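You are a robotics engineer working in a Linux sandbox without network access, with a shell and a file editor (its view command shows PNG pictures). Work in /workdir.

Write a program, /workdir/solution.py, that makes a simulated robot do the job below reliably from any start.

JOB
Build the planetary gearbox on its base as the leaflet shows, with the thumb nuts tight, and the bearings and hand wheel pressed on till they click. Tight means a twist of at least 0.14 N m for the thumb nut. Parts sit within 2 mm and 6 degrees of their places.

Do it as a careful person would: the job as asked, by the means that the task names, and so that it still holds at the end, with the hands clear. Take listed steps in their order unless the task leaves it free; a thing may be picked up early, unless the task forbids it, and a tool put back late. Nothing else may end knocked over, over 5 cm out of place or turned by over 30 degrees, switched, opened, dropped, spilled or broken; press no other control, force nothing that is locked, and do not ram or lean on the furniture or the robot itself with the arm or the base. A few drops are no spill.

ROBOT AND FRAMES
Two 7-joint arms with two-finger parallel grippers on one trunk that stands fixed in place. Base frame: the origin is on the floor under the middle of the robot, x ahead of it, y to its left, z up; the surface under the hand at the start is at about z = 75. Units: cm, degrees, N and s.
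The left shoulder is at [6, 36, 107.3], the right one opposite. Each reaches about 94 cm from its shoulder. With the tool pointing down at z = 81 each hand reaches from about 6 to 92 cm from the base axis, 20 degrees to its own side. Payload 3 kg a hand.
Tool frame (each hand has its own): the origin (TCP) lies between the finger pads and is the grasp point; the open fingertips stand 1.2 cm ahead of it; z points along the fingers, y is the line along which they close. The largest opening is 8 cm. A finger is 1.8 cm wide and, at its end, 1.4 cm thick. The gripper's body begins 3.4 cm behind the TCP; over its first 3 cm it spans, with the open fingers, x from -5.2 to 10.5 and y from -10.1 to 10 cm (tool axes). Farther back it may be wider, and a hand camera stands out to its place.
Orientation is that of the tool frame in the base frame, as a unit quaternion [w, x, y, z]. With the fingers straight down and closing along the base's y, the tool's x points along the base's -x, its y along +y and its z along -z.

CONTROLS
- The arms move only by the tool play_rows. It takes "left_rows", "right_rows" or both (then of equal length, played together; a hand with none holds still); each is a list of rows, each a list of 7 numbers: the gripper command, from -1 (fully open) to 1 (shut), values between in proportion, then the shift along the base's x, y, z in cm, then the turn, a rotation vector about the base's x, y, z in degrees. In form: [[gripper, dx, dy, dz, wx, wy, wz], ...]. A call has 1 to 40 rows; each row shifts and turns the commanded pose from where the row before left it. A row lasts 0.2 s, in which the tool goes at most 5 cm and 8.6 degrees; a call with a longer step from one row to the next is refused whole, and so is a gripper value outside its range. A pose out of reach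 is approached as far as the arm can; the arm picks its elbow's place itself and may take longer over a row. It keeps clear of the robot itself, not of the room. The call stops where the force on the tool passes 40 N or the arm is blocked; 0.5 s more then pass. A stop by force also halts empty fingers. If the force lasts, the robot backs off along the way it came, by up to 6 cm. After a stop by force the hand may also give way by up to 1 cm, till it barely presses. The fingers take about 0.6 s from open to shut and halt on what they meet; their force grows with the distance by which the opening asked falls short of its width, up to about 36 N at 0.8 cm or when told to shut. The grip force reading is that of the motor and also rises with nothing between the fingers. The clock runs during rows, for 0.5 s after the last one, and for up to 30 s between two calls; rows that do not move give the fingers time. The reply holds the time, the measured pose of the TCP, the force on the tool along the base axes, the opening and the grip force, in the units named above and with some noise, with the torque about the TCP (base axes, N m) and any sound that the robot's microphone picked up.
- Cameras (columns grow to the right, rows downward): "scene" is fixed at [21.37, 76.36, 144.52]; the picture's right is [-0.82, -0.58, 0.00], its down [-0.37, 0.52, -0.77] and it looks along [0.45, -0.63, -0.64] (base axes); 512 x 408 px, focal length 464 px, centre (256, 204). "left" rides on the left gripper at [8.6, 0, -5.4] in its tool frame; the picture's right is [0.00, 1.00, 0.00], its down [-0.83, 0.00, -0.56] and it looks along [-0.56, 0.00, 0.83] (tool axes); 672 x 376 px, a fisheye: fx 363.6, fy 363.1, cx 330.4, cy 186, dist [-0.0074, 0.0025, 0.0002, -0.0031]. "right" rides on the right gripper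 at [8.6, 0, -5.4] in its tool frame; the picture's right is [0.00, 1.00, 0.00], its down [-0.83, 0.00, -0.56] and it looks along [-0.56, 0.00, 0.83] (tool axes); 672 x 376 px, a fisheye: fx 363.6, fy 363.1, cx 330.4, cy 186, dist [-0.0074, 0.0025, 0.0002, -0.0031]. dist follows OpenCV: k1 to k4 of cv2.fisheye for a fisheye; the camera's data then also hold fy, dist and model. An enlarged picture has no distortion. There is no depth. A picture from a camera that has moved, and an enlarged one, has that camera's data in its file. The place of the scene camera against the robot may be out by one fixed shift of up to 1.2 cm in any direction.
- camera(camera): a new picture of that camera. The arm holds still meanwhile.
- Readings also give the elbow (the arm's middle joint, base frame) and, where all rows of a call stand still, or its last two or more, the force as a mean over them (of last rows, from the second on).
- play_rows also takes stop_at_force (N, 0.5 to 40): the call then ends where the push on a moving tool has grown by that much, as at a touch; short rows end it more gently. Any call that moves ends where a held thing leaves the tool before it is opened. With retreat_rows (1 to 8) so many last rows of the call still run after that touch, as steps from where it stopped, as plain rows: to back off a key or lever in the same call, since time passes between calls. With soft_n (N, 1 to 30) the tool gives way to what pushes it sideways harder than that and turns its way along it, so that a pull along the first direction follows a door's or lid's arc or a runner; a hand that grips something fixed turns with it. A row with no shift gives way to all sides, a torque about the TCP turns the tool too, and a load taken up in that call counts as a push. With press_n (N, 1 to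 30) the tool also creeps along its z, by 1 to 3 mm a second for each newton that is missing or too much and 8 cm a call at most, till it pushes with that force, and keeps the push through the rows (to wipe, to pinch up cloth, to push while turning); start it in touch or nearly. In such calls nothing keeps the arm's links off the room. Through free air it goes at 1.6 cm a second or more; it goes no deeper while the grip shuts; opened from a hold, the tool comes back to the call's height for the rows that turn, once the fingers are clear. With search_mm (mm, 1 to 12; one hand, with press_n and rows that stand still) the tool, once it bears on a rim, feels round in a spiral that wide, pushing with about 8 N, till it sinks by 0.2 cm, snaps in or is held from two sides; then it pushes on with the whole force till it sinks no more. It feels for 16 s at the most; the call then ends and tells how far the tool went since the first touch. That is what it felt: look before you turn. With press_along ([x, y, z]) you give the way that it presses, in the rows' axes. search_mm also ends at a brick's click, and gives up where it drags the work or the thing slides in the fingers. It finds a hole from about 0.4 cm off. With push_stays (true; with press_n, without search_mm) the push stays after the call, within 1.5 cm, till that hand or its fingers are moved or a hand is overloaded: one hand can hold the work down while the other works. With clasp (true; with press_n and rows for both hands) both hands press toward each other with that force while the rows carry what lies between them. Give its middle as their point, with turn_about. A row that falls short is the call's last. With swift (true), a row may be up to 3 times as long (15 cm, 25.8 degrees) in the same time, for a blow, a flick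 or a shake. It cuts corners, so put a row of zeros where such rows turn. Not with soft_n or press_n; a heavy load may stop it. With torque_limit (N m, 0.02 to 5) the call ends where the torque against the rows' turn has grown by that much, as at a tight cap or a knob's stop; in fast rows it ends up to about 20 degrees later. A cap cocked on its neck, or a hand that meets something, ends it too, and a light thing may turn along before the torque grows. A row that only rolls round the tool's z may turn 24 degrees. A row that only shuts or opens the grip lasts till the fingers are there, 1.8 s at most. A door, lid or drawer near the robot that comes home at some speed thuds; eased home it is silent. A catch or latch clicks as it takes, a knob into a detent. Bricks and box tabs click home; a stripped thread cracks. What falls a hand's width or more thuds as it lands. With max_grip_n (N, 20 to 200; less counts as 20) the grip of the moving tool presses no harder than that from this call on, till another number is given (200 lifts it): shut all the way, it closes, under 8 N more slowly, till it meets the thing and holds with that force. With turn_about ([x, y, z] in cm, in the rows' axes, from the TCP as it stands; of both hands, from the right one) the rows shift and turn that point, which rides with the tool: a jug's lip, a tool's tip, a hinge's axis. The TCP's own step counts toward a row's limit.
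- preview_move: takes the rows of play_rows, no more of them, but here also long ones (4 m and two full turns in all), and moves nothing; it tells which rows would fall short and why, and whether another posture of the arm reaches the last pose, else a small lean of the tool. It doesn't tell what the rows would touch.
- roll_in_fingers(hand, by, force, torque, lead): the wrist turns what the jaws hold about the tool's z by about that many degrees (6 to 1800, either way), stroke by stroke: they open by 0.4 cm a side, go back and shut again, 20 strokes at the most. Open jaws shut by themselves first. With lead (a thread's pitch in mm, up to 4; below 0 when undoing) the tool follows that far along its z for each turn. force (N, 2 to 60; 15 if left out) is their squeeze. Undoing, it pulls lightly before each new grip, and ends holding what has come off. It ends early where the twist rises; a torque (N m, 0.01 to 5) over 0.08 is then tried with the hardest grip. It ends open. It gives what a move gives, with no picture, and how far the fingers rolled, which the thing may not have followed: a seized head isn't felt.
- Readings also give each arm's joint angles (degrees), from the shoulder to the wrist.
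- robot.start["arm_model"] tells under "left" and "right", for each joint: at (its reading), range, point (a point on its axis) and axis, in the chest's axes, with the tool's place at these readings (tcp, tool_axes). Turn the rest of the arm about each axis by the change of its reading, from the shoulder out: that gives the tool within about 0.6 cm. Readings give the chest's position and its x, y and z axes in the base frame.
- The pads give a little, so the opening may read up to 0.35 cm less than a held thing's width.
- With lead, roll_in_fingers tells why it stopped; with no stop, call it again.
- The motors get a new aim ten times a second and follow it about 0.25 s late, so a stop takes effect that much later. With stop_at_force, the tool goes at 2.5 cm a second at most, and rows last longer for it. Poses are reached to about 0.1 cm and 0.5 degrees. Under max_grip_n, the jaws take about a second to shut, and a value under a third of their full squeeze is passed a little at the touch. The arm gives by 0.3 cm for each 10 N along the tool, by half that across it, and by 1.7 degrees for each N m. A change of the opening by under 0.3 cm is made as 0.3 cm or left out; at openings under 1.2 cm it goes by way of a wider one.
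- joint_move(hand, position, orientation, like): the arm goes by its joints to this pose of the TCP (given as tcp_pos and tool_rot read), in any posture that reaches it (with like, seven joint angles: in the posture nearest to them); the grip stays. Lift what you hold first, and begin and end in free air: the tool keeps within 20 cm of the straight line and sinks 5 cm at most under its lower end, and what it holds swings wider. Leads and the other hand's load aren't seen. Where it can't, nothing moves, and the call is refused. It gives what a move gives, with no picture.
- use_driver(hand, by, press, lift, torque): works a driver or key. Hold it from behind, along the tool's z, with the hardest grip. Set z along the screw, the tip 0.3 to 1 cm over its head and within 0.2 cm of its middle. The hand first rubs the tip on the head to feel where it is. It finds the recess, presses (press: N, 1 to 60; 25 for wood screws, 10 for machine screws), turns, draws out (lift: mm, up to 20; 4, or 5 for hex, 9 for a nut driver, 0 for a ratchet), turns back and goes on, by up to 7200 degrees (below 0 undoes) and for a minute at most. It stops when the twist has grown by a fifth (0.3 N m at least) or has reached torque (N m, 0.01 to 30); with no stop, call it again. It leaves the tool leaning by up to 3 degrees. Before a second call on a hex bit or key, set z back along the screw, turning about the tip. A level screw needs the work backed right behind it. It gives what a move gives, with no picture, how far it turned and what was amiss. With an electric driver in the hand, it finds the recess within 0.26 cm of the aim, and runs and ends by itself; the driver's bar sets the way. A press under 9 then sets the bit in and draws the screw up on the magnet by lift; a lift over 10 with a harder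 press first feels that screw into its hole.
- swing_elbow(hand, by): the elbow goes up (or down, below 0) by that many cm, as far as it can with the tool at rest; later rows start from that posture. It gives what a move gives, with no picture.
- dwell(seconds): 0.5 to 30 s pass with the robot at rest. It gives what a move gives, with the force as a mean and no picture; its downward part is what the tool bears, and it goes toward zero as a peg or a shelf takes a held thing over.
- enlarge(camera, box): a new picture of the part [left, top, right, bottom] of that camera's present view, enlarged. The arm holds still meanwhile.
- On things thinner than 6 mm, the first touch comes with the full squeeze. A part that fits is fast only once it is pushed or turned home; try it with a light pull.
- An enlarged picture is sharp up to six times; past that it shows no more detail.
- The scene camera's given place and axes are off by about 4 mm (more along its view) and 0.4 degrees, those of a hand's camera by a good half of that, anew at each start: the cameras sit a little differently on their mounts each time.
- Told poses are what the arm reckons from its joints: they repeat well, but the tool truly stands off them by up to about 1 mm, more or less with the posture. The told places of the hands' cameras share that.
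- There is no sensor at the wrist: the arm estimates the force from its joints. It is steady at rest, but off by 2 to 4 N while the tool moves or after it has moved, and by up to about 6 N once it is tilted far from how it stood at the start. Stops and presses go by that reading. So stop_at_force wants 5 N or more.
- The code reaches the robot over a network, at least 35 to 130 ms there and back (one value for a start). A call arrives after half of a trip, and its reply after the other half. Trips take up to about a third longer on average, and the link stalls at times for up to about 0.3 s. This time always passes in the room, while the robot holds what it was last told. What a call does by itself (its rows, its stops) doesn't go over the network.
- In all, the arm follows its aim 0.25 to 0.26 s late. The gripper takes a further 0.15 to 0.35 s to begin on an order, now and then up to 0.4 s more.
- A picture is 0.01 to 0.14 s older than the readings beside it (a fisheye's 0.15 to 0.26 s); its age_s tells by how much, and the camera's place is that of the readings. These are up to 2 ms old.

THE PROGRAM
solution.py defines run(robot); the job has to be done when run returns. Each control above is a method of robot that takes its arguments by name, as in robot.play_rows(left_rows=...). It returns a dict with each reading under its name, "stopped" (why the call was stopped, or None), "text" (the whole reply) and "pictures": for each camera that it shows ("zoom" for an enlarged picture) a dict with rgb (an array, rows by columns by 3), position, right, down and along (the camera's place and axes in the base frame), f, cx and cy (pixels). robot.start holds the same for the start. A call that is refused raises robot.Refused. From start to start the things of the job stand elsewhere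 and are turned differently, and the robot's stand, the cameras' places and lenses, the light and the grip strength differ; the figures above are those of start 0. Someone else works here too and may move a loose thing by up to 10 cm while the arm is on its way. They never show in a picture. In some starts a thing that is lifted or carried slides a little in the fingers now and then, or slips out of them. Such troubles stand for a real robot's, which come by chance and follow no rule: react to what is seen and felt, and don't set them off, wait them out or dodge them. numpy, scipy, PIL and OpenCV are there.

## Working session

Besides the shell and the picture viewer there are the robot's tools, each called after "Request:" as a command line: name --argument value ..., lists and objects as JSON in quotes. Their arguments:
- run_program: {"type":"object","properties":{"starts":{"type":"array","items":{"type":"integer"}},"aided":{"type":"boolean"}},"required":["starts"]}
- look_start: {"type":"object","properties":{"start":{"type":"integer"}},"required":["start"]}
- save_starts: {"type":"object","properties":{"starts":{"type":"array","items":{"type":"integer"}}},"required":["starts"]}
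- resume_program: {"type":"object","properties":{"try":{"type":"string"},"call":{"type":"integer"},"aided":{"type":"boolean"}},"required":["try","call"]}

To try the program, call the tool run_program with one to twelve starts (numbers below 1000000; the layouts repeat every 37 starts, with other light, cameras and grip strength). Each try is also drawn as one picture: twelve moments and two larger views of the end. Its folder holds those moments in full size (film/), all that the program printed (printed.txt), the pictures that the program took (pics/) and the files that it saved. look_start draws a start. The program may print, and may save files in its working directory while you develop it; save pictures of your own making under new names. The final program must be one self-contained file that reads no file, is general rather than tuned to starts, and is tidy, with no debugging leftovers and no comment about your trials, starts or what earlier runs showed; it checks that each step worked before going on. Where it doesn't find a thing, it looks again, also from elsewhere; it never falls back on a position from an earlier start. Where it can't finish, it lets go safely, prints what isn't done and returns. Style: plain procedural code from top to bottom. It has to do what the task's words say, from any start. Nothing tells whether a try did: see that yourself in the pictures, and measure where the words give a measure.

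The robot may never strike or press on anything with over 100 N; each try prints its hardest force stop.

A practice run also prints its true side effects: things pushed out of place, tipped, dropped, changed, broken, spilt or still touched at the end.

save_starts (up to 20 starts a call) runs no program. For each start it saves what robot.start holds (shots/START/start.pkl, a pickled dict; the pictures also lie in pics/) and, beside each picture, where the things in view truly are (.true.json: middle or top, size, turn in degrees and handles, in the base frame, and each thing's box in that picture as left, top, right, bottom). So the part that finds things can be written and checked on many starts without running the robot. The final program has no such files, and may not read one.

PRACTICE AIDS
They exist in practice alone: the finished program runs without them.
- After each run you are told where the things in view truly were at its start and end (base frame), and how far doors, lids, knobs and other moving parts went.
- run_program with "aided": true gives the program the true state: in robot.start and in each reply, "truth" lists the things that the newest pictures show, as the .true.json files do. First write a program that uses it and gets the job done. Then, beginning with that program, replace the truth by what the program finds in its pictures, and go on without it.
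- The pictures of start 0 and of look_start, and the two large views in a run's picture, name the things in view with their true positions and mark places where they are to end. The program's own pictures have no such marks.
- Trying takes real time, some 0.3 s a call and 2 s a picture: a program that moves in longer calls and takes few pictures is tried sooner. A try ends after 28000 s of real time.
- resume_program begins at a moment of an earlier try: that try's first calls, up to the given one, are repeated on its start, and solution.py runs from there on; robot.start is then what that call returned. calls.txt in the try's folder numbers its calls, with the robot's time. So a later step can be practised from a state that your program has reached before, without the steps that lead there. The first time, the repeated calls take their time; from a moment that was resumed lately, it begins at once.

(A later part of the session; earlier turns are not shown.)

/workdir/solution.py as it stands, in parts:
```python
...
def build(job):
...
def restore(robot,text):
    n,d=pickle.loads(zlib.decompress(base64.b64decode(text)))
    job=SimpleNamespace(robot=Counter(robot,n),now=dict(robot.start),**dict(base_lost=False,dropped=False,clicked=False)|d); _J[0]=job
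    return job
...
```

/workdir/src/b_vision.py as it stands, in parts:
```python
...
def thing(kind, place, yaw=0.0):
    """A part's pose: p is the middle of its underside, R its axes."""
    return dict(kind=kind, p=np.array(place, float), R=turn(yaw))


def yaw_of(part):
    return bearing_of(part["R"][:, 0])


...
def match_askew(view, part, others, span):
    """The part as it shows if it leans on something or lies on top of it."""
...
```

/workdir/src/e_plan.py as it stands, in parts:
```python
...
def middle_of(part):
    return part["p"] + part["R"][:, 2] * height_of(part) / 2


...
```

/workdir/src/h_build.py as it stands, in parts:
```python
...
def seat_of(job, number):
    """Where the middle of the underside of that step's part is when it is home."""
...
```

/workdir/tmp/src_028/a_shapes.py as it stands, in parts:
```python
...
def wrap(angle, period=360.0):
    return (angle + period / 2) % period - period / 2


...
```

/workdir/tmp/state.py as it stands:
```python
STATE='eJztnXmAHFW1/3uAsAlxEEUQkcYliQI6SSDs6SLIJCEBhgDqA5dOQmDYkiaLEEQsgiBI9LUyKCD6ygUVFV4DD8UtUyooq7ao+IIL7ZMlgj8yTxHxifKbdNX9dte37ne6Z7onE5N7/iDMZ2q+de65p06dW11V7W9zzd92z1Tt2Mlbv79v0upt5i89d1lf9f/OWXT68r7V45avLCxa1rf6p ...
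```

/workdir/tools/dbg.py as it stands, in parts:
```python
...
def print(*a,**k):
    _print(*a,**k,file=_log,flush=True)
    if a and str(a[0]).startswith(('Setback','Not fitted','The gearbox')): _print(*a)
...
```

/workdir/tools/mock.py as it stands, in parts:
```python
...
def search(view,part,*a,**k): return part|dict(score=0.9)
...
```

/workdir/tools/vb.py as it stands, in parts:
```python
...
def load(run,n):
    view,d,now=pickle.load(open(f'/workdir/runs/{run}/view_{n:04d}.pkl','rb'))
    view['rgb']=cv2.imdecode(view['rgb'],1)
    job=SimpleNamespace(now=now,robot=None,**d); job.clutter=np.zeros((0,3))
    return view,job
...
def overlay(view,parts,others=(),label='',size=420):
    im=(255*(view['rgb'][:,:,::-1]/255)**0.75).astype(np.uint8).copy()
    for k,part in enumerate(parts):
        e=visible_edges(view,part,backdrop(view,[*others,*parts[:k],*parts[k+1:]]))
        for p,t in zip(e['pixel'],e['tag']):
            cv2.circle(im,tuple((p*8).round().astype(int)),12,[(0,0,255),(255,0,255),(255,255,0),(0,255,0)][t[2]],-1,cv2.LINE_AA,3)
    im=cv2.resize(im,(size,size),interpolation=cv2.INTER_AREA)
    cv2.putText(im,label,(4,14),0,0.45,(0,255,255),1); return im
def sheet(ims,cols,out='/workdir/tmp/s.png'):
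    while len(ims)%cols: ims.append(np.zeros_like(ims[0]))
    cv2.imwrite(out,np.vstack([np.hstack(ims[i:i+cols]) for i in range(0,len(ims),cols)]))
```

```bash
cd /workdir && cat src/h_build.py
```

```text
# The leaflet's steps. Per step: the part; the height of its underside on the base where it first meets what guides it,
# where it is let go, and where it is home; and the twist (degrees) that helps it in.
STEPS = [("bearing", 1.9, 1.58, 1.37, 0), ("output carrier", 2.3, 1.46, 1.43, 3),
         *[("planet", 4.45, 3.36, 3.33, 3)] * 3, ("ring gear", 8.9, 3.36, 3.35, 0.5), ("sun gear", 4.57, 3.36, 3.34, 6),
         ("upper carrier", 5.65, 4.62, 4.6, 6), ("spacer ring", 8.9, 4.56, 4.55, 0.5),
         *[("planet", 6.72, 5.64, 5.61, 3)] * 3, ("ring gear", 8.9, 5.66, 5.67, 0.5), ("input gear", 6.85, 5.64, 5.6, 6),
         ("cover", 9.75, 6.86, 6.86, 0.5), ("bearing", 9.75, 7.85, 7.36, 0),
         *[("thumb nut", 8.9, 8.48, 7.87, 0)] * 3, ("hand wheel", 9.75, 8.7, 8.5, 0)]
TURNING = ("output carrier", "upper carrier", "planet", "sun gear", "input gear")
FASTENED = ("bearing", "thumb nut", "hand wheel")
PITCH, STROKE, NUT_GAP = 0.1, 240, 2.9


def last_of(job, *kinds):
    return [part for part in job.stack if part["kind"] in kinds][-1]


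def seat_of(job, number):
    """Where the middle of the underside of that step's part is when it is home."""
    kind, _, _, height, _ = STEPS[number]
    place = job.base["p"]
    if kind == "thumb nut":
        place = place + toward(yaw_of(job.base) + 120 * number, STUD_RING)
    if kind == "planet":
        carrier = last_of(job, "output carrier", "upper carrier")
        place = carrier["p"] + toward(yaw_of(carrier) + 120 * number, PIN_RING)
    return np.array([*place[:2], job.base["p"][2] + height])


def goal_of(job):
    """The pose in which to let go of the next part, from how the base and the gears on it stand."""
    kind, _, height, home, _ = STEPS[len(job.stack)]
    first_stud, place = yaw_of(job.base), seat_of(job, len(job.stack)) + (height - home) * UP
    if kind == "output carrier":
        return thing(kind, place, first_stud + 5)
    if kind == "upper carrier":
        # Of the four ways onto the sun's square, those with the pins near the studs leave room to grip the planets.
        square = yaw_of(last_of(job, "sun gear"))
        return thing(kind, place, square) | dict(turns=[a for a in (0, 90, 180, 270) if abs(wrap(square + a - first_stud, 120)) < 32])
    if kind == "planet":
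        # A planet rolls in the ring: it turns back by twice the carrier's angle.
        carrier = last_of(job, "output carrier", "upper carrier")
        return thing(kind, place, first_stud - 2 * (yaw_of(carrier) - first_stud))
    if kind in ("sun gear", "input gear"):
        planets = [part for part in job.stack if part["kind"] == "planet"][-3:]
        phases = [2 * bearing_of(planet["p"] - place) - yaw_of(planet) for planet in planets]
        return thing(kind, place, np.degrees(np.angle(np.exp(9j * np.radians(phases)).sum())) / 9) | dict(turns=range(0, 360, 40))
    return thing(kind, place, first_stud) | dict(centred=kind == "thumb nut")


def look_at_base(job, hand):
    """Measures the base from where the hand is, and gives the picture."""
    top = job.stack[-1]["p"][2] + 1 if job.stack else job.base["p"][2] + 2
    view = look(job, hand, np.array([*job.base["p"][:2], top]), 5.2)
    base = fit([view], job.base, job.stack + view["carried"], rise=0.1, reach=0.3)
    if base["score"] < 0.6:
        base = max(base, find_base(job, view, 2, range(-27, 28, 3)), key=score_of)
    if base["score"] < 0.45:
        job.stale = job.base_lost = True
        raise Setback("the base is not where it was")
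    shift_base(job, base)
    return view


def follow_carrier(job, view):
    """Planets hide their carrier's pins, so they have to tell whether it has turned."""
    carrier, axis = last_of(job, "output carrier", "upper carrier"), job.base["p"]
    planets = [part for part in job.stack if part["kind"] == "planet" and part["p"][2] > carrier["p"][2]]
    for planet in planets:
        shifts = [(turn(angle) - np.eye(3)) @ (planet["p"] - axis) for angle in (0, 7, -7, 14, -14, 21, -21)]
        seen = best_fit(view, planet, neighbours(job, planet) + view["carried"], shifts, slide=0.1, rise=0.02)
        angle = wrap(bearing_of(seen["p"] - axis) - yaw_of(carrier), 120)
        if convincing(seen):
            planet.update(seen)
            carrier["R"] = turn(angle * (abs(angle) > 4)) @ carrier["R"]


def look_at_stack(job, hand):
    """Measures the base, and the parts on top that are free to turn."""
    view = look_at_base(job, hand)
    if any(part["kind"] == "planet" for part in job.stack[-2:]):
        follow_carrier(job, view)
    for part in job.stack[-5:]:
        if part["kind"] in TURNING:
            others = neighbours(job, part) + view["carried"]
            seen = fit([view], part, others, slide=0.1, rise=0.02)
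            if "carrier" in part["kind"] and part is job.stack[-1] and seen["score"] < 0.7:
                seen = max(seen, match(view, part, others, 0.1), key=score_of)
            if convincing(seen):
                part.update(seen)
    return view


def viewing_yaw(job, yaw):
    """The nearest yaw at which no stud stands between the camera and the gears."""
    from_gap = wrap(yaw - yaw_of(job.base), 120)
    return yaw - from_gap + np.clip(from_gap, -25, 25)


def base_spot(job, hand):
    """The nearest place for the base at which the hand reaches all its studs and it is clear of other things."""
    things = np.vstack([job.clutter, *map(surface_of, job.trays + job.loose)])
    spots = [job.base["p"] + toward(angle, length) for angle in range(120, 241, 10) for length in np.arange(0, 12, 0.5)]
    return min(spots, key=lambda spot: np.linalg.norm(spot - job.base["p"]) + 5 * max(distance_from(job, hand, spot) - 75.2, 0)
               + 8 * max(job.front + 7 - spot[0], 0) + max(8.6 - np.linalg.norm((things - spot)[:, :2], axis=1).min(), 0) ** 2)


def hover(job, hand, side=0):
    """Brings the empty hand to where it sees the gearbox."""
    yaw = viewing_yaw(job, outward_yaw(job, hand, job.base["p"]) + side)
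    call_on(job, hand)
    travel(job, hand, job.base["p"] + 13.5 * UP + toward(yaw, -1), yaw)
    if job.now[hand + "_gripper_width"] < 4.5:
        set_jaws(job, hand, 5)


def draw_base_in(job):
    """Pulls the base by a stud to where a hand reaches straight down on all of it."""
    hand = hands_for(job, job.base["p"], 200)[0]
    arm = job.arms[hand]
    goal = base_spot(job, hand)
    if np.linalg.norm(goal - job.base["p"]) < 1:
        return
    hover(job, hand)
    look_at_base(job, hand)
    way = goal - job.base["p"]
    angle = bearing_of(way) + wrap(yaw_of(job.base) - bearing_of(way), 120)
    stud = job.base["p"] + toward(angle, STUD_RING)
    tips = min(max([5.6] + [part["p"][2] + height_of(part) + 0.2 - stud[2] for part in job.stack]), 8.4)
    set_jaws(job, hand, 3)
    travel(job, hand, stud + 12 * UP, wrap(angle - 180))
    if not glide(job, hand, stud + (tips + TIP) * UP, pace=0.5, stop_at_force=9) or set_jaws(job, hand, 0) < 0.2:
        set_jaws(job, hand, 3)
        raise Setback("the fingers did not close on a stud")
    start, job.stale = arm.p, True
    glide(job, hand, start + way, pace=0.5, stop_at_force=20)
    shift_base(job, job.base | dict(p=job.base["p"] + (arm.p - start) * [1, 1, 0]))
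    set_jaws(job, hand, 3)
    hover(job, hand)
    look_at_base(job, hand)


def line_up(job, hand):
    """Brings the held part to rest right over what guides it. Gives its goal as last measured."""
    _, entry, height, _, _ = STEPS[len(job.stack)]
    place, yaw = hold_pose(job, hand, goal_of(job))
    level = safe_height(job, hand)
    travel(job, hand, [*place[:2], level], viewing_yaw(job, yaw), job.arms[hand].grip.lean, level)
    look_at_stack(job, hand)
    measure_held(job, hand)
    if not aim_at(job, hand, goal_of(job)):
        raise Setback("there is no room for the fingers on the gearbox")
    carry_to(job, hand, goal_of(job), miss(job, hand, goal_of(job))[2])
    carry_to(job, hand, goal_of(job), entry - height + 0.6, pace=0.8, stop_at_force=12)
    rest(job, hand)
    look_at_base(job, hand)
    measure_held(job, hand)
    goal = goal_of(job)
    for _ in range(3):
        free = all(carry_to(job, hand, goal, entry - height + gap, pace=pace, stop_at_force=12) for gap, pace in ((0.35, 0.4), (0.2, 0.08)))
        rest(job, hand)
        if not free or np.linalg.norm(miss(job, hand, goal)[:2]) < 0.03:
            break
    return goal


def wiggle(job, hand, radius, twist):
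    """A small circle of the tool, with a twist to and fro."""
    phase = np.linspace(0, 4 * np.pi, 25)
    swell = np.minimum(1, np.minimum(phase, phase[::-1]) / 1.5)[:, None]
    path = swell * np.column_stack([radius * np.cos(phase), radius * np.sin(phase), np.zeros((25, 3)), twist * np.sin(1.5 * phase)])
    if play(job, hand, np.diff(path, axis=0))["stopped"]:
        rest(job, hand)


def insert(job, hand, goal):
    """Lowers the held part to its goal, and works it in where it sticks."""
    _, entry, height, _, twist = STEPS[len(job.stack)]
    for radius in (0.08, 0.14, 0.2, None):
        carry_to(job, hand, goal, pace=0.08 if miss(job, hand, goal)[2] < 2 else 0.16, stop_at_force=14)
        if miss(job, hand, goal)[2] > 0.15:
            measure_held(job, hand)
        short = miss(job, hand, goal)[2]
        if short < (0.15 if radius else min(0.3, (entry - height) / 2)):
            return
        if radius:
            carry_to(job, hand, goal, max(short - 0.3, 0), pace=0.15)
            wiggle(job, hand, radius, twist)
    raise Setback(f"the {goal['kind']} did not go in")


def measure_seat(job, hand):
    """The newest part as it shows at or over its place; `high` is how far above home it is."""
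    part = job.stack[-1]
    view, others = look_at_stack(job, hand), neighbours(job, part)
    seat = seat_of(job, len(job.stack) - 1)
    shifts = [*np.outer((0, 0.3, 0.6, 0.9, 1.2), UP), *0.1 * NEARBY[1:]]
    seen = best_fit(view, thing(part["kind"], seat, yaw_of(part)), others, shifts, slide=0.04, rise=0.3, tilt=1)
    return seen | dict(high=seen["p"][2] - seat[2])


def settle(job, seen):
    """Notes that the newest part is home."""
    place = [*seen["p"][:2], seat_of(job, len(job.stack) - 1)[2]]
    job.stack[-1].update(thing(seen["kind"], place, yaw_of(seen)), home=True)
    job.clicked = False


def press_home(job, hand, part):
    """Pushes the part straight down with the fingertips till it clicks."""
    arm = job.arms[hand]
    # Shut fingers bear on the first bearing's near side and on the wheel; the input shaft needs a gap between them.
    opening, offset = (0, 0.65) if len(job.stack) == 1 else (1.3 * (part["kind"] == "bearing"), 0)
    outward = outward_yaw(job, hand, part["p"])
    yaw = outward + wrap(yaw_of(job.base) + 180 - outward, 120)
    place = np.array([*job.base["p"][:2], part["p"][2] + height_of(part) + TIP]) - toward(yaw, offset)
    set_jaws(job, hand, opening)
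    travel(job, hand, place + 0.5 * UP, yaw, 0, max(arm.p[2], 86))
    start, side = force_on(job, hand), np.zeros(2)
    for depth in (0.7, 0.4, *[0.2] * 12):
        reply = play(job, hand, [[*side / 2, -depth / 2, 0, 0, 0]] * 2 + [[0] * 6] * 2)
        if reply["stopped"] or job.clicked:
            break
        side = (force_on(job, hand) - start)[:2] * 0.015
    rest(job, hand)
    glide(job, hand, [*arm.p[:2], max(86.0, place[2] + 2)], pace=1.5)
    if not job.clicked:
        raise Setback(f"the {part['kind']} did not click")


def twist_after(job, hand, by):
    """Turns clockwise, and gives the twist (N m) that is read against it."""
    spin(job, hand, -by)
    return job.now[hand + "_moment"][2]


def grip_nut(job, hand, firmly):
    """A firm grip also bears down on the nut, so that the base does not turn along."""
    if set_jaws(job, hand, 0 if firmly else 1.75) < 1.85:
        set_jaws(job, hand, NUT_GAP)
        raise Setback("the fingers did not close on the thumb nut")
    if firmly:
        glide(job, hand, job.arms[hand].p - 0.5 * UP)


def free_nut(job, hand, place, yaw):
    """Opens the fingers and brings them back for the next stroke."""
    set_jaws(job, hand, NUT_GAP)
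    if job.arms[hand].p[2] < place[2] - 0.1:
        glide(job, hand, place)
    spin(job, hand, yaw - job.arms[hand].yaw)


def twist_borne(job, hand, place, yaw):
    """The twist at which the fingers slip on the nut: the mean reading over small turns, less that of open fingers."""
    idle = np.mean([twist_after(job, hand, 6) for _ in range(5)])
    grip_nut(job, hand, True)
    loaded = np.mean([twist_after(job, hand, by) for by in (10, 5, 5, 5, 5)])
    free_nut(job, hand, place, yaw)
    return loaded - idle


def tighten(job, hand, nut):
    """Runs the nut most of the way down, then turns it on bit by bit till it twice bears the twist of a tight one."""
    arm, seat = job.arms[hand], seat_of(job, len(job.stack) - 1)
    place, yaw = seat + (0.8 + TIP) * UP, outward_yaw(job, hand, seat) + YAW_RANGE[hand][1] - 10
    set_jaws(job, hand, NUT_GAP)
    travel(job, hand, place + 2 * UP, yaw, 0, arm.p[2])
    if not glide(job, hand, place, pace=0.3, stop_at_force=9):
        raise Setback("the fingers met something beside the thumb nut")
    idle = [twist_after(job, hand, 3) for _ in range(4)]
    for _ in range(int((min(nut["p"][2] - seat[2], 0.6) - 0.1) / PITCH * 360 / STROKE)):
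        grip_nut(job, hand, False)
        idle.append(twist_after(job, hand, STROKE))
        free_nut(job, hand, place, yaw)
    for _ in range(8):
        grip_nut(job, hand, True)
        risen = any(twist_after(job, hand, STROKE / 6) > np.mean(idle) + 0.14 for _ in range(6))
        free_nut(job, hand, place, yaw)
        if risen and all(twist_borne(job, hand, place, yaw) > 0.15 for _ in range(2)):
            rest(job, hand)
            return glide(job, hand, [*arm.p[:2], CRUISE], pace=1.0)
    raise Setback("the thumb nut did not get tight")


def place_next(job):
    """Fetches the next part and puts it on."""
    hand = fetch(job, goal_of(job))
    arm, goal = job.arms[hand], line_up(job, hand)
    insert(job, hand, goal)
    if goal["kind"] == "thumb nut":
        carry_to(job, hand, goal, -0.15, pace=0.08)
        spin(job, hand, -60)
        rest(job, hand)
    job.stack.append(let_go(job, hand) | dict(home=False))
    if goal["kind"] not in FASTENED:
        travel(job, hand, arm.p, viewing_yaw(job, arm.yaw), arm.lean, arm.p[2])
        seen = measure_seat(job, hand)
        if convincing(seen) and seen["high"] < 0.2:
            settle(job, seen)


def inspect(job, hand):
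    """The newest part at its best, seen from as many sides as it takes."""
    sightings = []
    for side in (0, -90, 90):
        hover(job, hand, side)
        sightings.append(measure_seat(job, hand))
        if convincing(sightings[-1]):
            break
    return max(sightings, key=score_of)


def find_on_top(job, hand, kind):
    """A part that has fallen on the gearbox and lies there anyhow, or None."""
    seat = seat_of(job, len(job.stack))
    view = look(job, hand, job.base["p"] + 6 * UP, 7)
    levels = np.arange(seat[2], job.base["p"][2] + 9, 1.6)
    seen = max((match_askew(view, thing(kind, [*seat[:2], z]), [job.base, *job.stack], 1.8) for z in levels), key=score_of)
    if seen["score"] > 0.68 and all(np.linalg.norm(seen["p"] - part["p"]) > 0.8 for part in job.stack if part["kind"] == kind):
        return seen


def bring_home(job):
    """Makes the newest part fast. One that does not sit at its place counts as loose again."""
    hand, part = hands_for(job, job.base["p"], 200)[0], job.stack[-1]
    seen = inspect(job, hand)
    if seen["score"] < 0.5 or seen["high"] > (0.85 if part["kind"] in FASTENED else 0.2):
        job.stack.pop()
        seen = seen if seen["score"] > 0.65 else find_on_top(job, hand, part["kind"])
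        job.loose += [seen | dict(stray=True)] if seen else []
        job.stale = not seen
        raise Setback(f"the {part['kind']} does not sit at its place")
    part.update(seen)
    if part["kind"] == "thumb nut":
        tighten(job, hand, part)
    elif part["kind"] in FASTENED:
        press_home(job, hand, part)
    if part["kind"] in FASTENED:
        seen = inspect(job, hand)
        if part["kind"] == "thumb nut" and convincing(seen) and seen["high"] > 0.2:
            raise Setback("the thumb nut is not down on the cover")
    settle(job, seen)
    job.base_near = distance_from(job, hand, job.base["p"]) < 76.5


def next_move(job):
    """Does the next thing that the job needs."""
    uncalibrated = [hand for hand in ("right", "left") if not job.arms[hand].calibrated]
    if job.dropped:
        # What has left the fingers may have fallen into its place.
        job.dropped = job.stale = False
        job.stack.append(goal_of(job) | dict(home=False))
    elif job.stale:
        survey(job)
    elif uncalibrated:
        calibrate(job, uncalibrated[0])
        job.stale = len(uncalibrated) == 1
    elif not job.base_near and holder(job):
        put_away(job, holder(job))
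    elif not job.base_near:
        draw_base_in(job)
        job.base_near = True
    elif job.stack and not job.stack[-1]["home"]:
        bring_home(job)
    else:
        place_next(job)


def back_off(job):
    """Lifts the hands straight out of the work."""
    for hand, arm in job.arms.items():
        rest(job, hand)
        if arm.p[2] < CRUISE:
            glide(job, hand, within_reach(job, hand, np.array([*arm.p[:2], CRUISE]), arm.yaw, arm.lean), pace=1.0)


def steps_done(job):
    return sum(part["home"] for part in job.stack)


def attempt(job, action, *arguments):
    """Tells whether the action went through without a setback."""
    try:
        action(job, *arguments)
        return True
    except (Setback, job.robot.Refused) as reason:
        print("Setback:", reason)
        return False


def build(job):
    setbacks = [0] * (len(STEPS) + 1)
    while steps_done(job) < len(STEPS) and max(setbacks) < 10:
        if not attempt(job, next_move):
            setbacks[steps_done(job)] += 1
            job.stale |= setbacks[steps_done(job)] % 3 == 0 and not holder(job)
            attempt(job, back_off)
    if holder(job):
        attempt(job, put_away, holder(job))
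    for hand in SIDES:
        attempt(job, park, hand)
    missing = [step[0] for step in STEPS[steps_done(job):]]
    print("Not fitted: " + ", ".join(missing) if missing else "The gearbox is built.")


def run(robot):
    build(new_job(robot))
```

```bash
cd /workdir && cat tools/mk.sh tools/sum.sh tools/rs.sh tools/go.py tools/vb.py tools/mock.py tools/inject.py; ls tools; cat src/dbg.py 2>/dev/null || cat tools/dbg.py
```

```text
#!/bin/bash
cd /workdir; cat src/[a-z]_*.py tools/dbg.py "$@" > solution.py; python3 -m py_compile solution.py
#!/bin/bash
# sum.sh RUN : incidents of each start
for d in /workdir/runs/$1_start*; do echo "--- $(basename $d) $(tail -1 $d/log.txt | cut -c1-100)"; grep -n -E "Setback|SLID|BASEMOVED|  twist|crack|thud" $d/log.txt | sed -E 's/tilt \[[^]]*\]//; s/  +/ /g' | awk '/twist/{t=t" "$NF; next} /BASEMOVED/{match($0,/s [0-9.]+ \[[^]]*\]/); split(substr($0,RSTART,RLENGTH),q,/[][ ]+/); if (q[3]^2+q[4]^2<0.12) next} {print substr($0,1,135)} END{print "   twists" t}' | head -${2:-14}; done
#!/bin/bash
# rs.sh CHECKPOINT_FILE EXTRA.py : build a resuming program
cd /workdir; echo "STATE='$(cat $1)'" > tmp/state.py; shift; tools/mk.sh tmp/state.py "$@"
def run(robot):
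    STOP_AFTER[0]=2
    build(restore(robot,STATE))
# offline bench helpers
import pickle,re,glob,sys,os
_src=''.join(open(f).read() for f in sorted(glob.glob('/workdir/src/[a-z]_*.py')))
exec(_src)
def load(run,n):
    view,d,now=pickle.load(open(f'/workdir/runs/{run}/view_{n:04d}.pkl','rb'))
    view['rgb']=cv2.imdecode(view['rgb'],1)
    job=SimpleNamespace(now=now,robot=None,**d); job.clutter=np.zeros((0,3))
    return view,job
def calls(run,word):
    return [(int(re.search(r'dbg_(\d+)',l).group(1)),l.strip()) for l in open(f'/workdir/runs/{run}/log.txt') if l.startswith('  '+word) and 'dbg_' in l]
def overlay(view,parts,others=(),label='',size=420):
    im=(255*(view['rgb'][:,:,::-1]/255)**0.75).astype(np.uint8).copy()
    for k,part in enumerate(parts):
        e=visible_edges(view,part,backdrop(view,[*others,*parts[:k],*parts[k+1:]]))
        for p,t in zip(e['pixel'],e['tag']):
            cv2.circle(im,tuple((p*8).round().astype(int)),12,[(0,0,255),(255,0,255),(255,255,0),(0,255,0)][t[2]],-1,cv2.LINE_AA,3)
    im=cv2.resize(im,(size,size),interpolation=cv2.INTER_AREA)
    cv2.putText(im,label,(4,14),0,0.45,(0,255,255),1); return im
def sheet(ims,cols,out='/workdir/tmp/s.png'):
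    while len(ims)%cols: ims.append(np.zeros_like(ims[0]))
    cv2.imwrite(out,np.vstack([np.hstack(ims[i:i+cols]) for i in range(0,len(ims),cols)]))
import sys,pickle,time,glob
for f in sorted(glob.glob('/workdir/src/[a-z]_*.py')): exec(open(f).read())
class Refused(Exception): pass
class Mock:
    Refused=Refused
    def __init__(s):
        s.start=pickle.load(open('/workdir/shots/0/start.pkl','rb')); s.st={k:v for k,v in s.start.items() if k!='pictures'}; s.st['text']=''; s.st['stopped']=None; s.n=0; s.rows=0
    def dwell(s,seconds): s.n+=1; return dict(s.st)
    def play_rows(s,**k):
        s.n+=1
        h='left' if 'left_rows' in k else 'right'; rows=k[h+'_rows']; assert 1<=len(rows)<=40; s.rows+=len(rows)
        p=np.array(s.st[h+'_tcp_pos']); w,x,y,z=s.st[h+'_tool_rot']; R=Rotation.from_quat([x,y,z,w]); s.st['text']=''
        for r in rows:
            r=np.array(r); assert np.linalg.norm(r[1:4])<=5 and -1<=r[0]<=1,r
            assert np.linalg.norm(r[4:])<=8.6 or (np.linalg.norm(r[1:6])==0 and abs(r[6])<=24 and abs(R.as_matrix()[2,2])>0.999),r
            p=p+r[1:4]; R=Rotation.from_rotvec(r[4:],degrees=True)*R; A=R.as_matrix()
            sr=spare_reach(J,h,p+TIP*A[:,2],A)
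            if sr<-0.1: print('      REACH',h,p.round(1),round(sr,1),sys._getframe(3).f_code.co_name)
        x,y,z,w=R.as_quat(); s.st[h+'_tcp_pos']=list(p); s.st[h+'_tool_rot']=[w,x,y,z]
        width=(1-r[0])*4; tip=p+TIP*A[:,2]
        for part in J.loose+J.stack[-1:]:
            if np.linalg.norm((part['p']-tip)[:2])<1.2 and tip[2]<part['p'][2]+height_of(part)-0.1: width=max(width,GRIPS[part['kind']][0]-0.1)
        if J.arms[h].held: width=GRIPS[J.arms[h].held['kind']][0]-0.1
        if sys._getframe(3).f_code.co_name=='draw_base_in': width=max(width,0.5)
        if sys._getframe(2).f_code.co_name=='press_home': s.st['text']='heard: snap'
        s.st[h+'_gripper_width']=width; s.st[h+'_moment']=[0,0,0.3*(r[0]>0.9)]
        return dict(s.st)
def look(*a): return dict(carried=[])
def fit(views,part,*a,**k): return part|dict(score=0.9)
def match(view,part,*a,**k): return part|dict(score=0.9)
def search(view,part,*a,**k): return part|dict(score=0.9)
def calibrate(job,hand): job.arms[hand].calibrated=True
def survey(job):
    if not job.base:
        front,trays,parts,bare,cl=pickle.load(open(f'/workdir/tmp/det{N}.pkl','rb'))
        vars(job).update(trays=trays,bare=bare,clutter=cl,front=front,base=[p for p in parts if p['kind']=='base'][0],loose=[p for p in parts if p['kind']!='base'])
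    job.stale=False
_pu=pick_up
def pick_up(job,hand,part,goal,grip):
    if V: print('   ',hand,part['kind'],part['p'].round(1),'->',goal['p'].round(1),{k:np.round(v,2).tolist() for k,v in vars(grip).items()})
    _pu(job,hand,part,goal,grip)
V='-v' in sys.argv
for N in [int(a) for a in sys.argv[1:] if a!='-v']:
    t=time.time(); r=Mock(); J=new_job(r); build(J); print(N,'calls',r.n,'rows',r.rows,'%.0f s'%(time.time()-t))
_done=set(); _rng=[None]
@after('pick_up')
def _(r,job,hand,part,goal,grip):
    if _rng[0] is None: _rng[0]=np.random.default_rng(int(abs(job.robot.start['left_tcp_pos'][0])*100)+SEED)
    rng=_rng[0]; kind=part['kind']; a=job.arms[hand]
    if kind not in KINDS or len(job.stack) in _done: return
    _done.add(len(job.stack))
    if rng.random()>CHANCE: return
    R=GRIPS[kind][0]/2; cands=[]
    for o in job.loose:
        if height_of(o)<1.5 and o['kind']!='thumb nut':
            for ang in range(0,360,45): cands.append(('on '+o['kind'],o['p']+toward(ang,GRIPS[o['kind']][0]/2+0.45*R)))
    for t in job.trays:
        for s in (-1,1):
            for u in np.linspace(-14,14,12):
                cands.append(('rim',t['p']+t['R']@[s*(10+rng.choice([-1,1])*0.6*R),u,0]))
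    for ang in range(0,360,90):
        for u in (-3,0,3): cands.append(('plate',job.base['p']+job.base['R']@turn(ang)@[5.7+0.5*R,u,0]))
    tall=[o for o in job.loose if height_of(o)>2]
    cands=[c for c in cands if distance_from(job,hand,c[1])<78 and c[1][0]>job.front+6 and all(np.linalg.norm((o['p']-c[1])[:2])>R+4 for o in tall)]
    if not cands: return
    what,at=cands[rng.integers(len(cands))]
    z=85.5 if what=='plate' or kind=='output carrier' else 80.0
    travel(job,hand,[*at[:2],z],a.yaw,a.lean,safe_height(job,hand))
    set_jaws(job,hand,2*R+1.2)
    a.held=None; job.dropped=True
    raise Setback(f'INJECTED drop of {kind} {what} at {at.round(1)}')
KINDS=('bearing','output carrier','upper carrier','ring gear','spacer ring','cover'); CHANCE=0.55; SEED=0
dbg.py
dev.py
drop.py
e1.py
e2.py
e3.py
e4.py
e5.py
e6.py
e7.py
e8.py
e9.py
ed.py
fg.py
go.py
go6.py
h0.py
hs.py
inject.py
lib0.py
m1.py
m2.py
mk.sh
mock.py
n1.py
n2.py
n3.py
n4.py
rect.py
rs.sh
sheet.py
sum.sh
t1.py
td.py
tf.py
tm.py
tp.py
tp2.py
tq.py
truth.py
tt.py
vb.py
vh.py
vs.py


import pickle,base64,zlib,time as _time,sys as _sys
_J=[None]; _last={}; _t0=_time.time(); STOP_AFTER=[99]
_print=print; _log=open('log.txt','w')
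def print(*a,**k):
    _print(*a,**k,file=_log,flush=True)
    if a and str(a[0]).startswith(('Setback','Not fitted','The gearbox')): _print(*a)
def show(view,parts,others=(),label=''):
    im=(255*(view['rgb'][:,:,::-1]/255)**0.75).astype(np.uint8).copy()
    for k,part in enumerate(parts):
        e=visible_edges(view,part,backdrop(view,[*others,*parts[:k],*parts[k+1:]]))
        for p,t in zip(e['pixel'],e['tag']):
            cv2.circle(im,tuple((p*8).round().astype(int)),8,[(0,0,255),(255,0,255),(255,255,0),(0,255,0)][t[2]],-1,cv2.LINE_AA,3)
    cv2.putText(im,label,(4,660),0,0.6,(0,255,255),2)
    name=f'dbg_{_J[0].robot.n:04d}'; cv2.imwrite(name+'.jpg',im,[1,85]); return name
def pp(part):
    return f"{part['kind']} {part['p'].round(2)} yaw {yaw_of(part):.1f} tilt {np.degrees(part['R'][:2,2]).round(1)} s {part.get('score',0):.2f}"
def st(job,tag,h):
    r=job.now; a=job.arms[h]; p,R=tool_pose(job,h)
    print(f"    [{job.robot.n}] {tag}: p {p} err {(p-a.p).round(2)} F {r[h+'_wrist_force']} M {r[h+'_moment']} w {r[h+'_gripper_width']} t {r['time_s']}")
def rel(job,part):
    q=(part['p']-job.base['p'])@job.base['R']
    return f"{part['kind']} r {np.hypot(*q[:2]):.3f} a {bearing_of(q):.1f} h {q[2]:.3f} yaw {wrap(yaw_of(part)-yaw_of(job.base),SYMMETRY.get(part['kind'],1)):.1f} tilt {np.degrees(np.linalg.norm(part['R'][:2,2])):.1f} s {part.get('score',0):.2f}"
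class Counter:
    def __init__(s,robot,n=0): s._r=robot; s.n=n; s.start=robot.start; s.Refused=robot.Refused
    def __getattr__(s,name):
        f=getattr(s._r,name)
        def g(**k):
            r=f(**k)
            s.n+=1
            extra=[l for l in r.get('text','').split('\n') if l and not l.startswith(('left_','right_','chest','time_s','left joints','right joints','stopped in','stops so far'))]
            if name!='enlarge' and (extra or r.get('stopped')): print(f'    [{s.n}] >>',str(r.get('stopped'))[:130],'|',' / '.join(extra)[:300])
            return r
        return g
def state_of(job): return {k:v for k,v in vars(job).items() if k not in('robot','now')}
def checkpoint(job,name):
    open(f'cp_{job.robot.n:04d}.txt','w').write(base64.b64encode(zlib.compress(pickle.dumps((job.robot.n,state_of(job))))).decode())
    print('=== call',job.robot.n,name,'t',job.now['time_s'],'real %.0f'%(_time.time()-_t0),'cpu %.0f'%_time.process_time())
def restore(robot,text):
    n,d=pickle.loads(zlib.decompress(base64.b64decode(text)))
    job=SimpleNamespace(robot=Counter(robot,n),now=dict(robot.start),**dict(base_lost=False,dropped=False,clicked=False)|d); _J[0]=job
    return job
def after(name):
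    def deco(post):
        if name not in globals(): return
        f=globals()[name]
        def g(*a,**k):
            r=f(*a,**k); post(r,*a,**k); return r
        globals()[name]=g
    return deco
def before(name):
    def deco(pre):
        if name not in globals(): return
        f=globals()[name]
        def g(*a,**k):
            pre(*a,**k); return f(*a,**k)
        globals()[name]=g
    return deco
@after('new_job')
def _(job,robot): job.robot=Counter(robot); _J[0]=job
@after('take_picture')
def _(view,job,hand,*a):
    _last['view']=view
    d={k:v for k,v in state_of(job).items() if k not in('bare','clutter')}
    pickle.dump((view|dict(rgb=cv2.imencode('.jpg',view['rgb'],[1,96,cv2.IMWRITE_JPEG_SAMPLING_FACTOR,cv2.IMWRITE_JPEG_SAMPLING_FACTOR_444])[1],gradients={}),d,{k:v for k,v in job.now.items() if k!='pictures'}),open(f'view_{job.robot.n:04d}.pkl','wb'))
@after('take_stock')
def _(r,job,views):
    print('stock',r,'front',job.front,[pp(t) for t in job.trays],pp(job.base) if job.base else None)
    print('   ','; '.join(f"{p['kind'][:3]} {p['p'][0]:.1f},{p['p'][1]:.1f},{p['p'][2]:.1f} {p['score']:.2f}" for p in job.loose))
@after('calibrate')
def _(r,job,hand): print('mount',hand,job.arms[hand].mount.round(3))
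@before('measure_part')
def _(job,hand,part,*a): _last['part']=dict(part)
@after('measure_part')
def _(r,job,hand,part,*a): print('  located',pp(part),(part['p']-_last['part']['p']).round(2),'%.0f'%wrap(yaw_of(part)-yaw_of(_last['part'])),show(_last['view'],[part],neighbours(job,part)))
@before('measure_held')
def _(job,hand,*a,**k): _last['held']=held_part(job,hand)
@after('measure_held')
def _(r,job,hand,*a,**k):
    h=_last['held']; R=tool_pose(job,hand)[1]; r=held_part(job,hand); d=(r['p']-h['p'])@R
    print('  held',pp(r),'moved',d.round(2),Rotation.from_matrix(R.T@r['R']@h['R'].T@R).as_rotvec(degrees=True).round(1),'w',job.now[hand+'_gripper_width'],show(_last['view'],[r]),'SLID'*int(np.linalg.norm(d)>0.2))
def gg(grip): return ' '.join(f'{k}={np.round(v,2).tolist()}' for k,v in vars(grip).items())
@before('pick_up')
def _(job,hand,part,goal,grip): print('pick',hand,pp(part),'->',goal['p'].round(1),gg(grip))
@after('pick_up')
def _(r,job,hand,*a): print('  grip',gg(job.arms[hand].grip))
@before('look_at_base')
def _(job,hand,*a,**k): _last['base']=dict(job.base)
@after('look_at_base')
def _(view,job,hand,*a,**k):
    d=job.base['p']-_last['base']['p']
    print('  base',pp(job.base),d.round(2),show(view,[job.base,*job.stack[-5:],*view['carried']],job.stack[:-5]),'BASEMOVED'*int(np.linalg.norm(d)>0.2))
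@after('look_at_stack')
def _(view,job,hand,*a,**k):
    t=[p for p in job.stack[-5:] if p['kind'] in TURNING]
    if t: print('     ',' | '.join(rel(job,p)[:3]+rel(job,p)[len(p['kind']):].replace(' tilt',' t') for p in t))
@after('line_up')
def _(goal,job,hand): print('  approach',miss(job,hand,goal).round(3),'F',force_on(job,hand))
@after('wiggle')
def _(r,job,hand,*a): st(job,'wiggled',hand)
@after('insert')
def _(r,job,hand,goal,*a): print('  inserted',miss(job,hand,goal).round(3),'F',force_on(job,hand))
@after('measure_seat')
def _(r,job,hand): print('  SEAT',rel(job,r),'high %.2f'%r['high'])
@after('set_down')
def _(r,job,*a): print('  set down',pp(job.loose[-1]))
@after('twist_borne')
def _(r,job,hand,*a): print('  twist %.2f'%r)
@after('twist_after')
def _(r,job,hand,by): print(' %d:%.2f'%(by,r),end='')
@after('grip_nut')
def _(r,job,hand,f):
    if f: print(' [G %.0f Fz %.1f z %.2f]'%(job.now[hand+'_grip_force'],force_on(job,hand)[2],tool_pose(job,hand)[0][2]),end='')
@before('free_nut')
def _(job,hand,*a):
    if job.arms[hand].jaws>0.9: print(' [Fz %.1f z %.2f w %.2f]'%(force_on(job,hand)[2],tool_pose(job,hand)[0][2],job.now[hand+'_gripper_width']))
@after('spin')
def _(r,job,hand,by,**k):
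    if by<-300: st(job,'spun %d to %.0f G %.0f'%(by,job.arms[hand].yaw,job.now[hand+'_grip_force']),hand)

@before('next_move')
def _(job):
    checkpoint(job,'STEP %d %s'%(steps_done(job),STEPS[steps_done(job)][0]))
@before('back_off')
def _(job):
    checkpoint(job,'BACKOFF'); _last['n']=_last.get('n',0)+1
    if _last['n']>STOP_AFTER[0]: raise SystemExit('stop')
@after('play')
def _(r,job,hand,*a,**k):
    if r['stopped'] or _sys._getframe(2).f_code.co_name in('press_home',): st(job,'play',hand)
```

```bash
cd /workdir && cat > tmp/t7.py <<'EOF'
exec(open('/workdir/tools/vb.py').read())
import time
ims=[]
def trial(run,n):
    view,job=load(run,n)
    part=job.stack.pop()
    globals()['look']=lambda *a: view
    t=time.time()
    seat = seat_of(job, len(job.stack)); kind=part['kind']
    levels = np.arange(seat[2], job.base["p"][2] + 9, 1.6)
    res=[match_askew(view, thing(kind, [*seat[:2], z]), [job.base, *job.stack], 1.8) for z in levels]
    seen=max(res,key=score_of)
    print(run,n,kind,[round(r['score'],2) for r in res],middle_of(seen).round(1),np.degrees(seen['R'][:2,2]).round(),round(wrap(yaw_of(seen)-yaw_of(job.base),120)),'%.0f s'%(time.time()-t),flush=True)
    ims.append(overlay(view,[seen],[job.base,*job.stack],f"{run} {n} {seen['score']:.2f}"))
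for n in (700,703,706): trial('029_start77',n)
import itertools
for run in ('029_start74','029_start83','029_start93','029_start79'):
    L=open(f'/workdir/runs/{run}/log.txt').read().split('\n')
    for i,l in enumerate(L):
        if 'does not sit at its place' in l:
            m=[re.search(r'dbg_(\d+)',x) for x in L[max(0,i-4):i]]
            m=[x for x in m if x]
            if m and len(ims)<12: trial(run,int(m[-1].group(1)))
sheet(ims,4)
EOF
(python3 tmp/t7.py > tmp/a.txt 2>&1 &) ; sed -i 's/^def match(view,part,\*a,\*\*k).*/&\ndef match_askew(view,part,*a,**k): return part|dict(score=0.9)/' tools/mock.py; python3 tools/mock.py 0 13 17; sleep 30; cat tmp/a.txt
```

```text
The gearbox is built.
0 calls 851 rows 3100 22 s
The gearbox is built.
13 calls 912 rows 3394 29 s
The gearbox is built.
17 calls 773 rows 2802 22 s
029_start77 700 ring gear [0.9, 0.27, 0.24] [72.5 11.5 81.8] [10. -5.] 20 41 s
029_start77 703 ring gear [0.89, 0.27, 0.21] [72.5 11.5 81.8] [11. -4.] 20 41 s
```

```bash
cd /workdir && sleep 280; cat tmp/a.txt; pgrep -f t7.py
```

```text
029_start77 700 ring gear [0.9, 0.27, 0.24] [72.5 11.5 81.8] [10. -5.] 20 41 s
029_start77 703 ring gear [0.89, 0.27, 0.21] [72.5 11.5 81.8] [11. -4.] 20 41 s
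029_start77 706 ring gear [0.92, 0.27, 0.26] [72.5 11.5 81.8] [10. -5.] 20 40 s
029_start74 118 bearing [0.31, 0.39, 0.32, 0.17, 0.63] [76.8 16.  84. ] [ 5. 39.] 48 11 s
029_start74 399 ring gear [0.15, 0.15, 0.14, 0.16] [77.3 12.2 85.9] [21. 20.] 53 50 s
029_start74 619 upper carrier [0.23, 0.15, 0.21] [78.4 14.9 80.8] [14.  1.] 55 35 s
029_start74 802 spacer ring [0.26, 0.29, 0.32] [76.2 12.5 85.5] [21. 18.] 16 38 s
029_start83 117 bearing [0.35, 0.39, 0.33, 0.31, 0.21] [74.9 -1.1 79. ] [-5.  2.] -54 11 s
029_start83 287 output carrier [0.43, 0.5, 0.35, 0.35, 0.35] [75.4 -1.5 80.2] [-4.  2.] -10 58 s
029_start83 640 ring gear [0.12, 0.1, 0.13, 0.16] [75.5 -0.3 85.7] [ -3. -23.] -20 49 s
8504
```

```bash
cd /workdir; cat tmp/a.txt; pgrep -f t7.py; ls -la tmp/s.png
```

```text
029_start77 700 ring gear [0.9, 0.27, 0.24] [72.5 11.5 81.8] [10. -5.] 20 41 s
029_start77 703 ring gear [0.89, 0.27, 0.21] [72.5 11.5 81.8] [11. -4.] 20 41 s
029_start77 706 ring gear [0.92, 0.27, 0.26] [72.5 11.5 81.8] [10. -5.] 20 40 s
029_start74 118 bearing [0.31, 0.39, 0.32, 0.17, 0.63] [76.8 16.  84. ] [ 5. 39.] 48 11 s
029_start74 399 ring gear [0.15, 0.15, 0.14, 0.16] [77.3 12.2 85.9] [21. 20.] 53 50 s
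029_start74 619 upper carrier [0.23, 0.15, 0.21] [78.4 14.9 80.8] [14.  1.] 55 35 s
029_start74 802 spacer ring [0.26, 0.29, 0.32] [76.2 12.5 85.5] [21. 18.] 16 38 s
029_start83 117 bearing [0.35, 0.39, 0.33, 0.31, 0.21] [74.9 -1.1 79. ] [-5.  2.] -54 11 s
029_start83 287 output carrier [0.43, 0.5, 0.35, 0.35, 0.35] [75.4 -1.5 80.2] [-4.  2.] -10 58 s
029_start83 640 ring gear [0.12, 0.1, 0.13, 0.16] [75.5 -0.3 85.7] [ -3. -23.] -20 49 s
029_start83 838 upper carrier [0.21, 0.24, 0.21] [75.  -1.8 83.2] [-18.  22.] 37 32 s
029_start83 955 spacer ring [0.24, 0.26, 0.27] [75.8 -0.8 85. ] [-16. -21.] 5 31 s
-rw-r--r-- 1 agent agent 3153915 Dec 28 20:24 tmp/s.png
```

View /workdir/tmp/s.png

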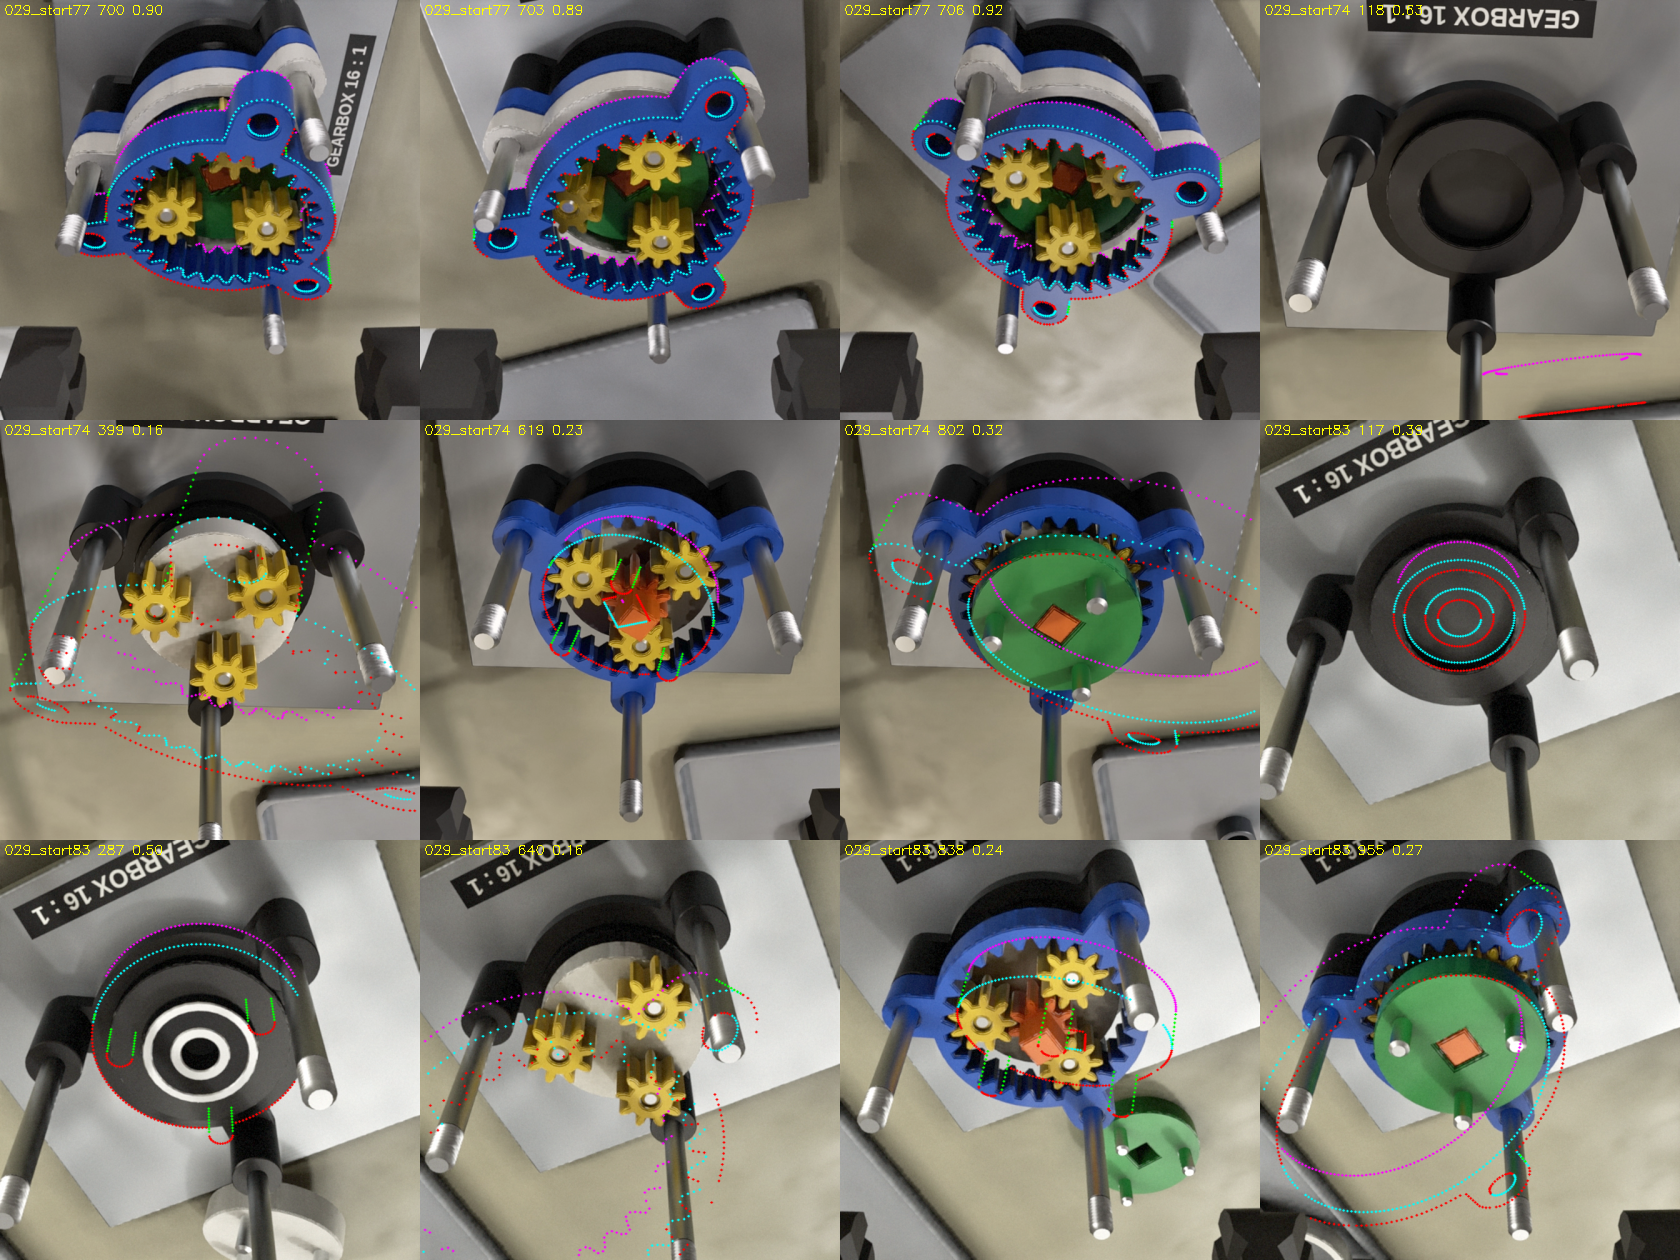

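```bash
cd /workdir && grep -n -E "=== call (6[6-9]|70)[0-9]|Setback" runs/029_start77/log.txt | head -20; ls runs/029_start77/cp_06[6-9]* runs/029_start77/cp_070*; sed -n '690,700p' runs/029_start77/calls.txt | cut -c1-150
```

```text
42:Setback: INJECTED drop of output carrier on planet at [62.3 -1.6 75.4]
55:Setback: the output carrier does not sit at its place
62:Setback: the output carrier is not where it was
69:Setback: the output carrier is not where it was
77:Setback: the output carrier does not lie as the grip needs it
261:=== call 675 STEP 12 ring gear t 1114.6 real 1916 cpu 331
269:Setback: the ring gear slipped out of the fingers
270:=== call 693 BACKOFF t 1143.1 real 1953 cpu 334
271:=== call 696 STEP 12 ring gear t 1146.0 real 1955 cpu 334
272:=== call 696 STEP 12 ring gear t 1146.0 real 1955 cpu 334
282:Setback: the ring gear does not sit at its place
283:=== call 706 BACKOFF t 1178.2 real 2045 cpu 355
284:=== call 708 STEP 12 ring gear t 1187.4 real 2050 cpu 355
290:Setback: no ring gear is to be had
303:Setback: the ring gear does not sit at its place
311:Setback: no ring gear is to be had
324:Setback: the ring gear does not sit at its place
332:Setback: no ring gear is to be had
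345:Setback: the ring gear does not sit at its place
353:Setback: no ring gear is to be had
runs/029_start77/cp_0675.txt
runs/029_start77/cp_0693.txt
runs/029_start77/cp_0696.txt
runs/029_start77/cp_0706.txt
runs/029_start77/cp_0708.txt
690 1135.3 s enlarge
691 1138.9 s play_rows
692 1142.0 s play_rows
693 1143.1 s dwell
694 1144.2 s dwell
695 1145.0 s play_rows
696 1146.0 s dwell
697 1149.2 s play_rows
698 1150.3 s dwell
699 1151.9 s play_rows
700 1152.0 s enlarge
```

```bash
cd /workdir && cat > tools/go.py <<'EOF'
def run(robot):
    STOP_AFTER[0]=5
    build(restore(robot,STATE))
EOF
tools/rs.sh runs/029_start77/cp_0696.txt tools/go.py; tail -3 solution.py
```

```text
def run(robot):
    STOP_AFTER[0]=5
    build(restore(robot,STATE))
```

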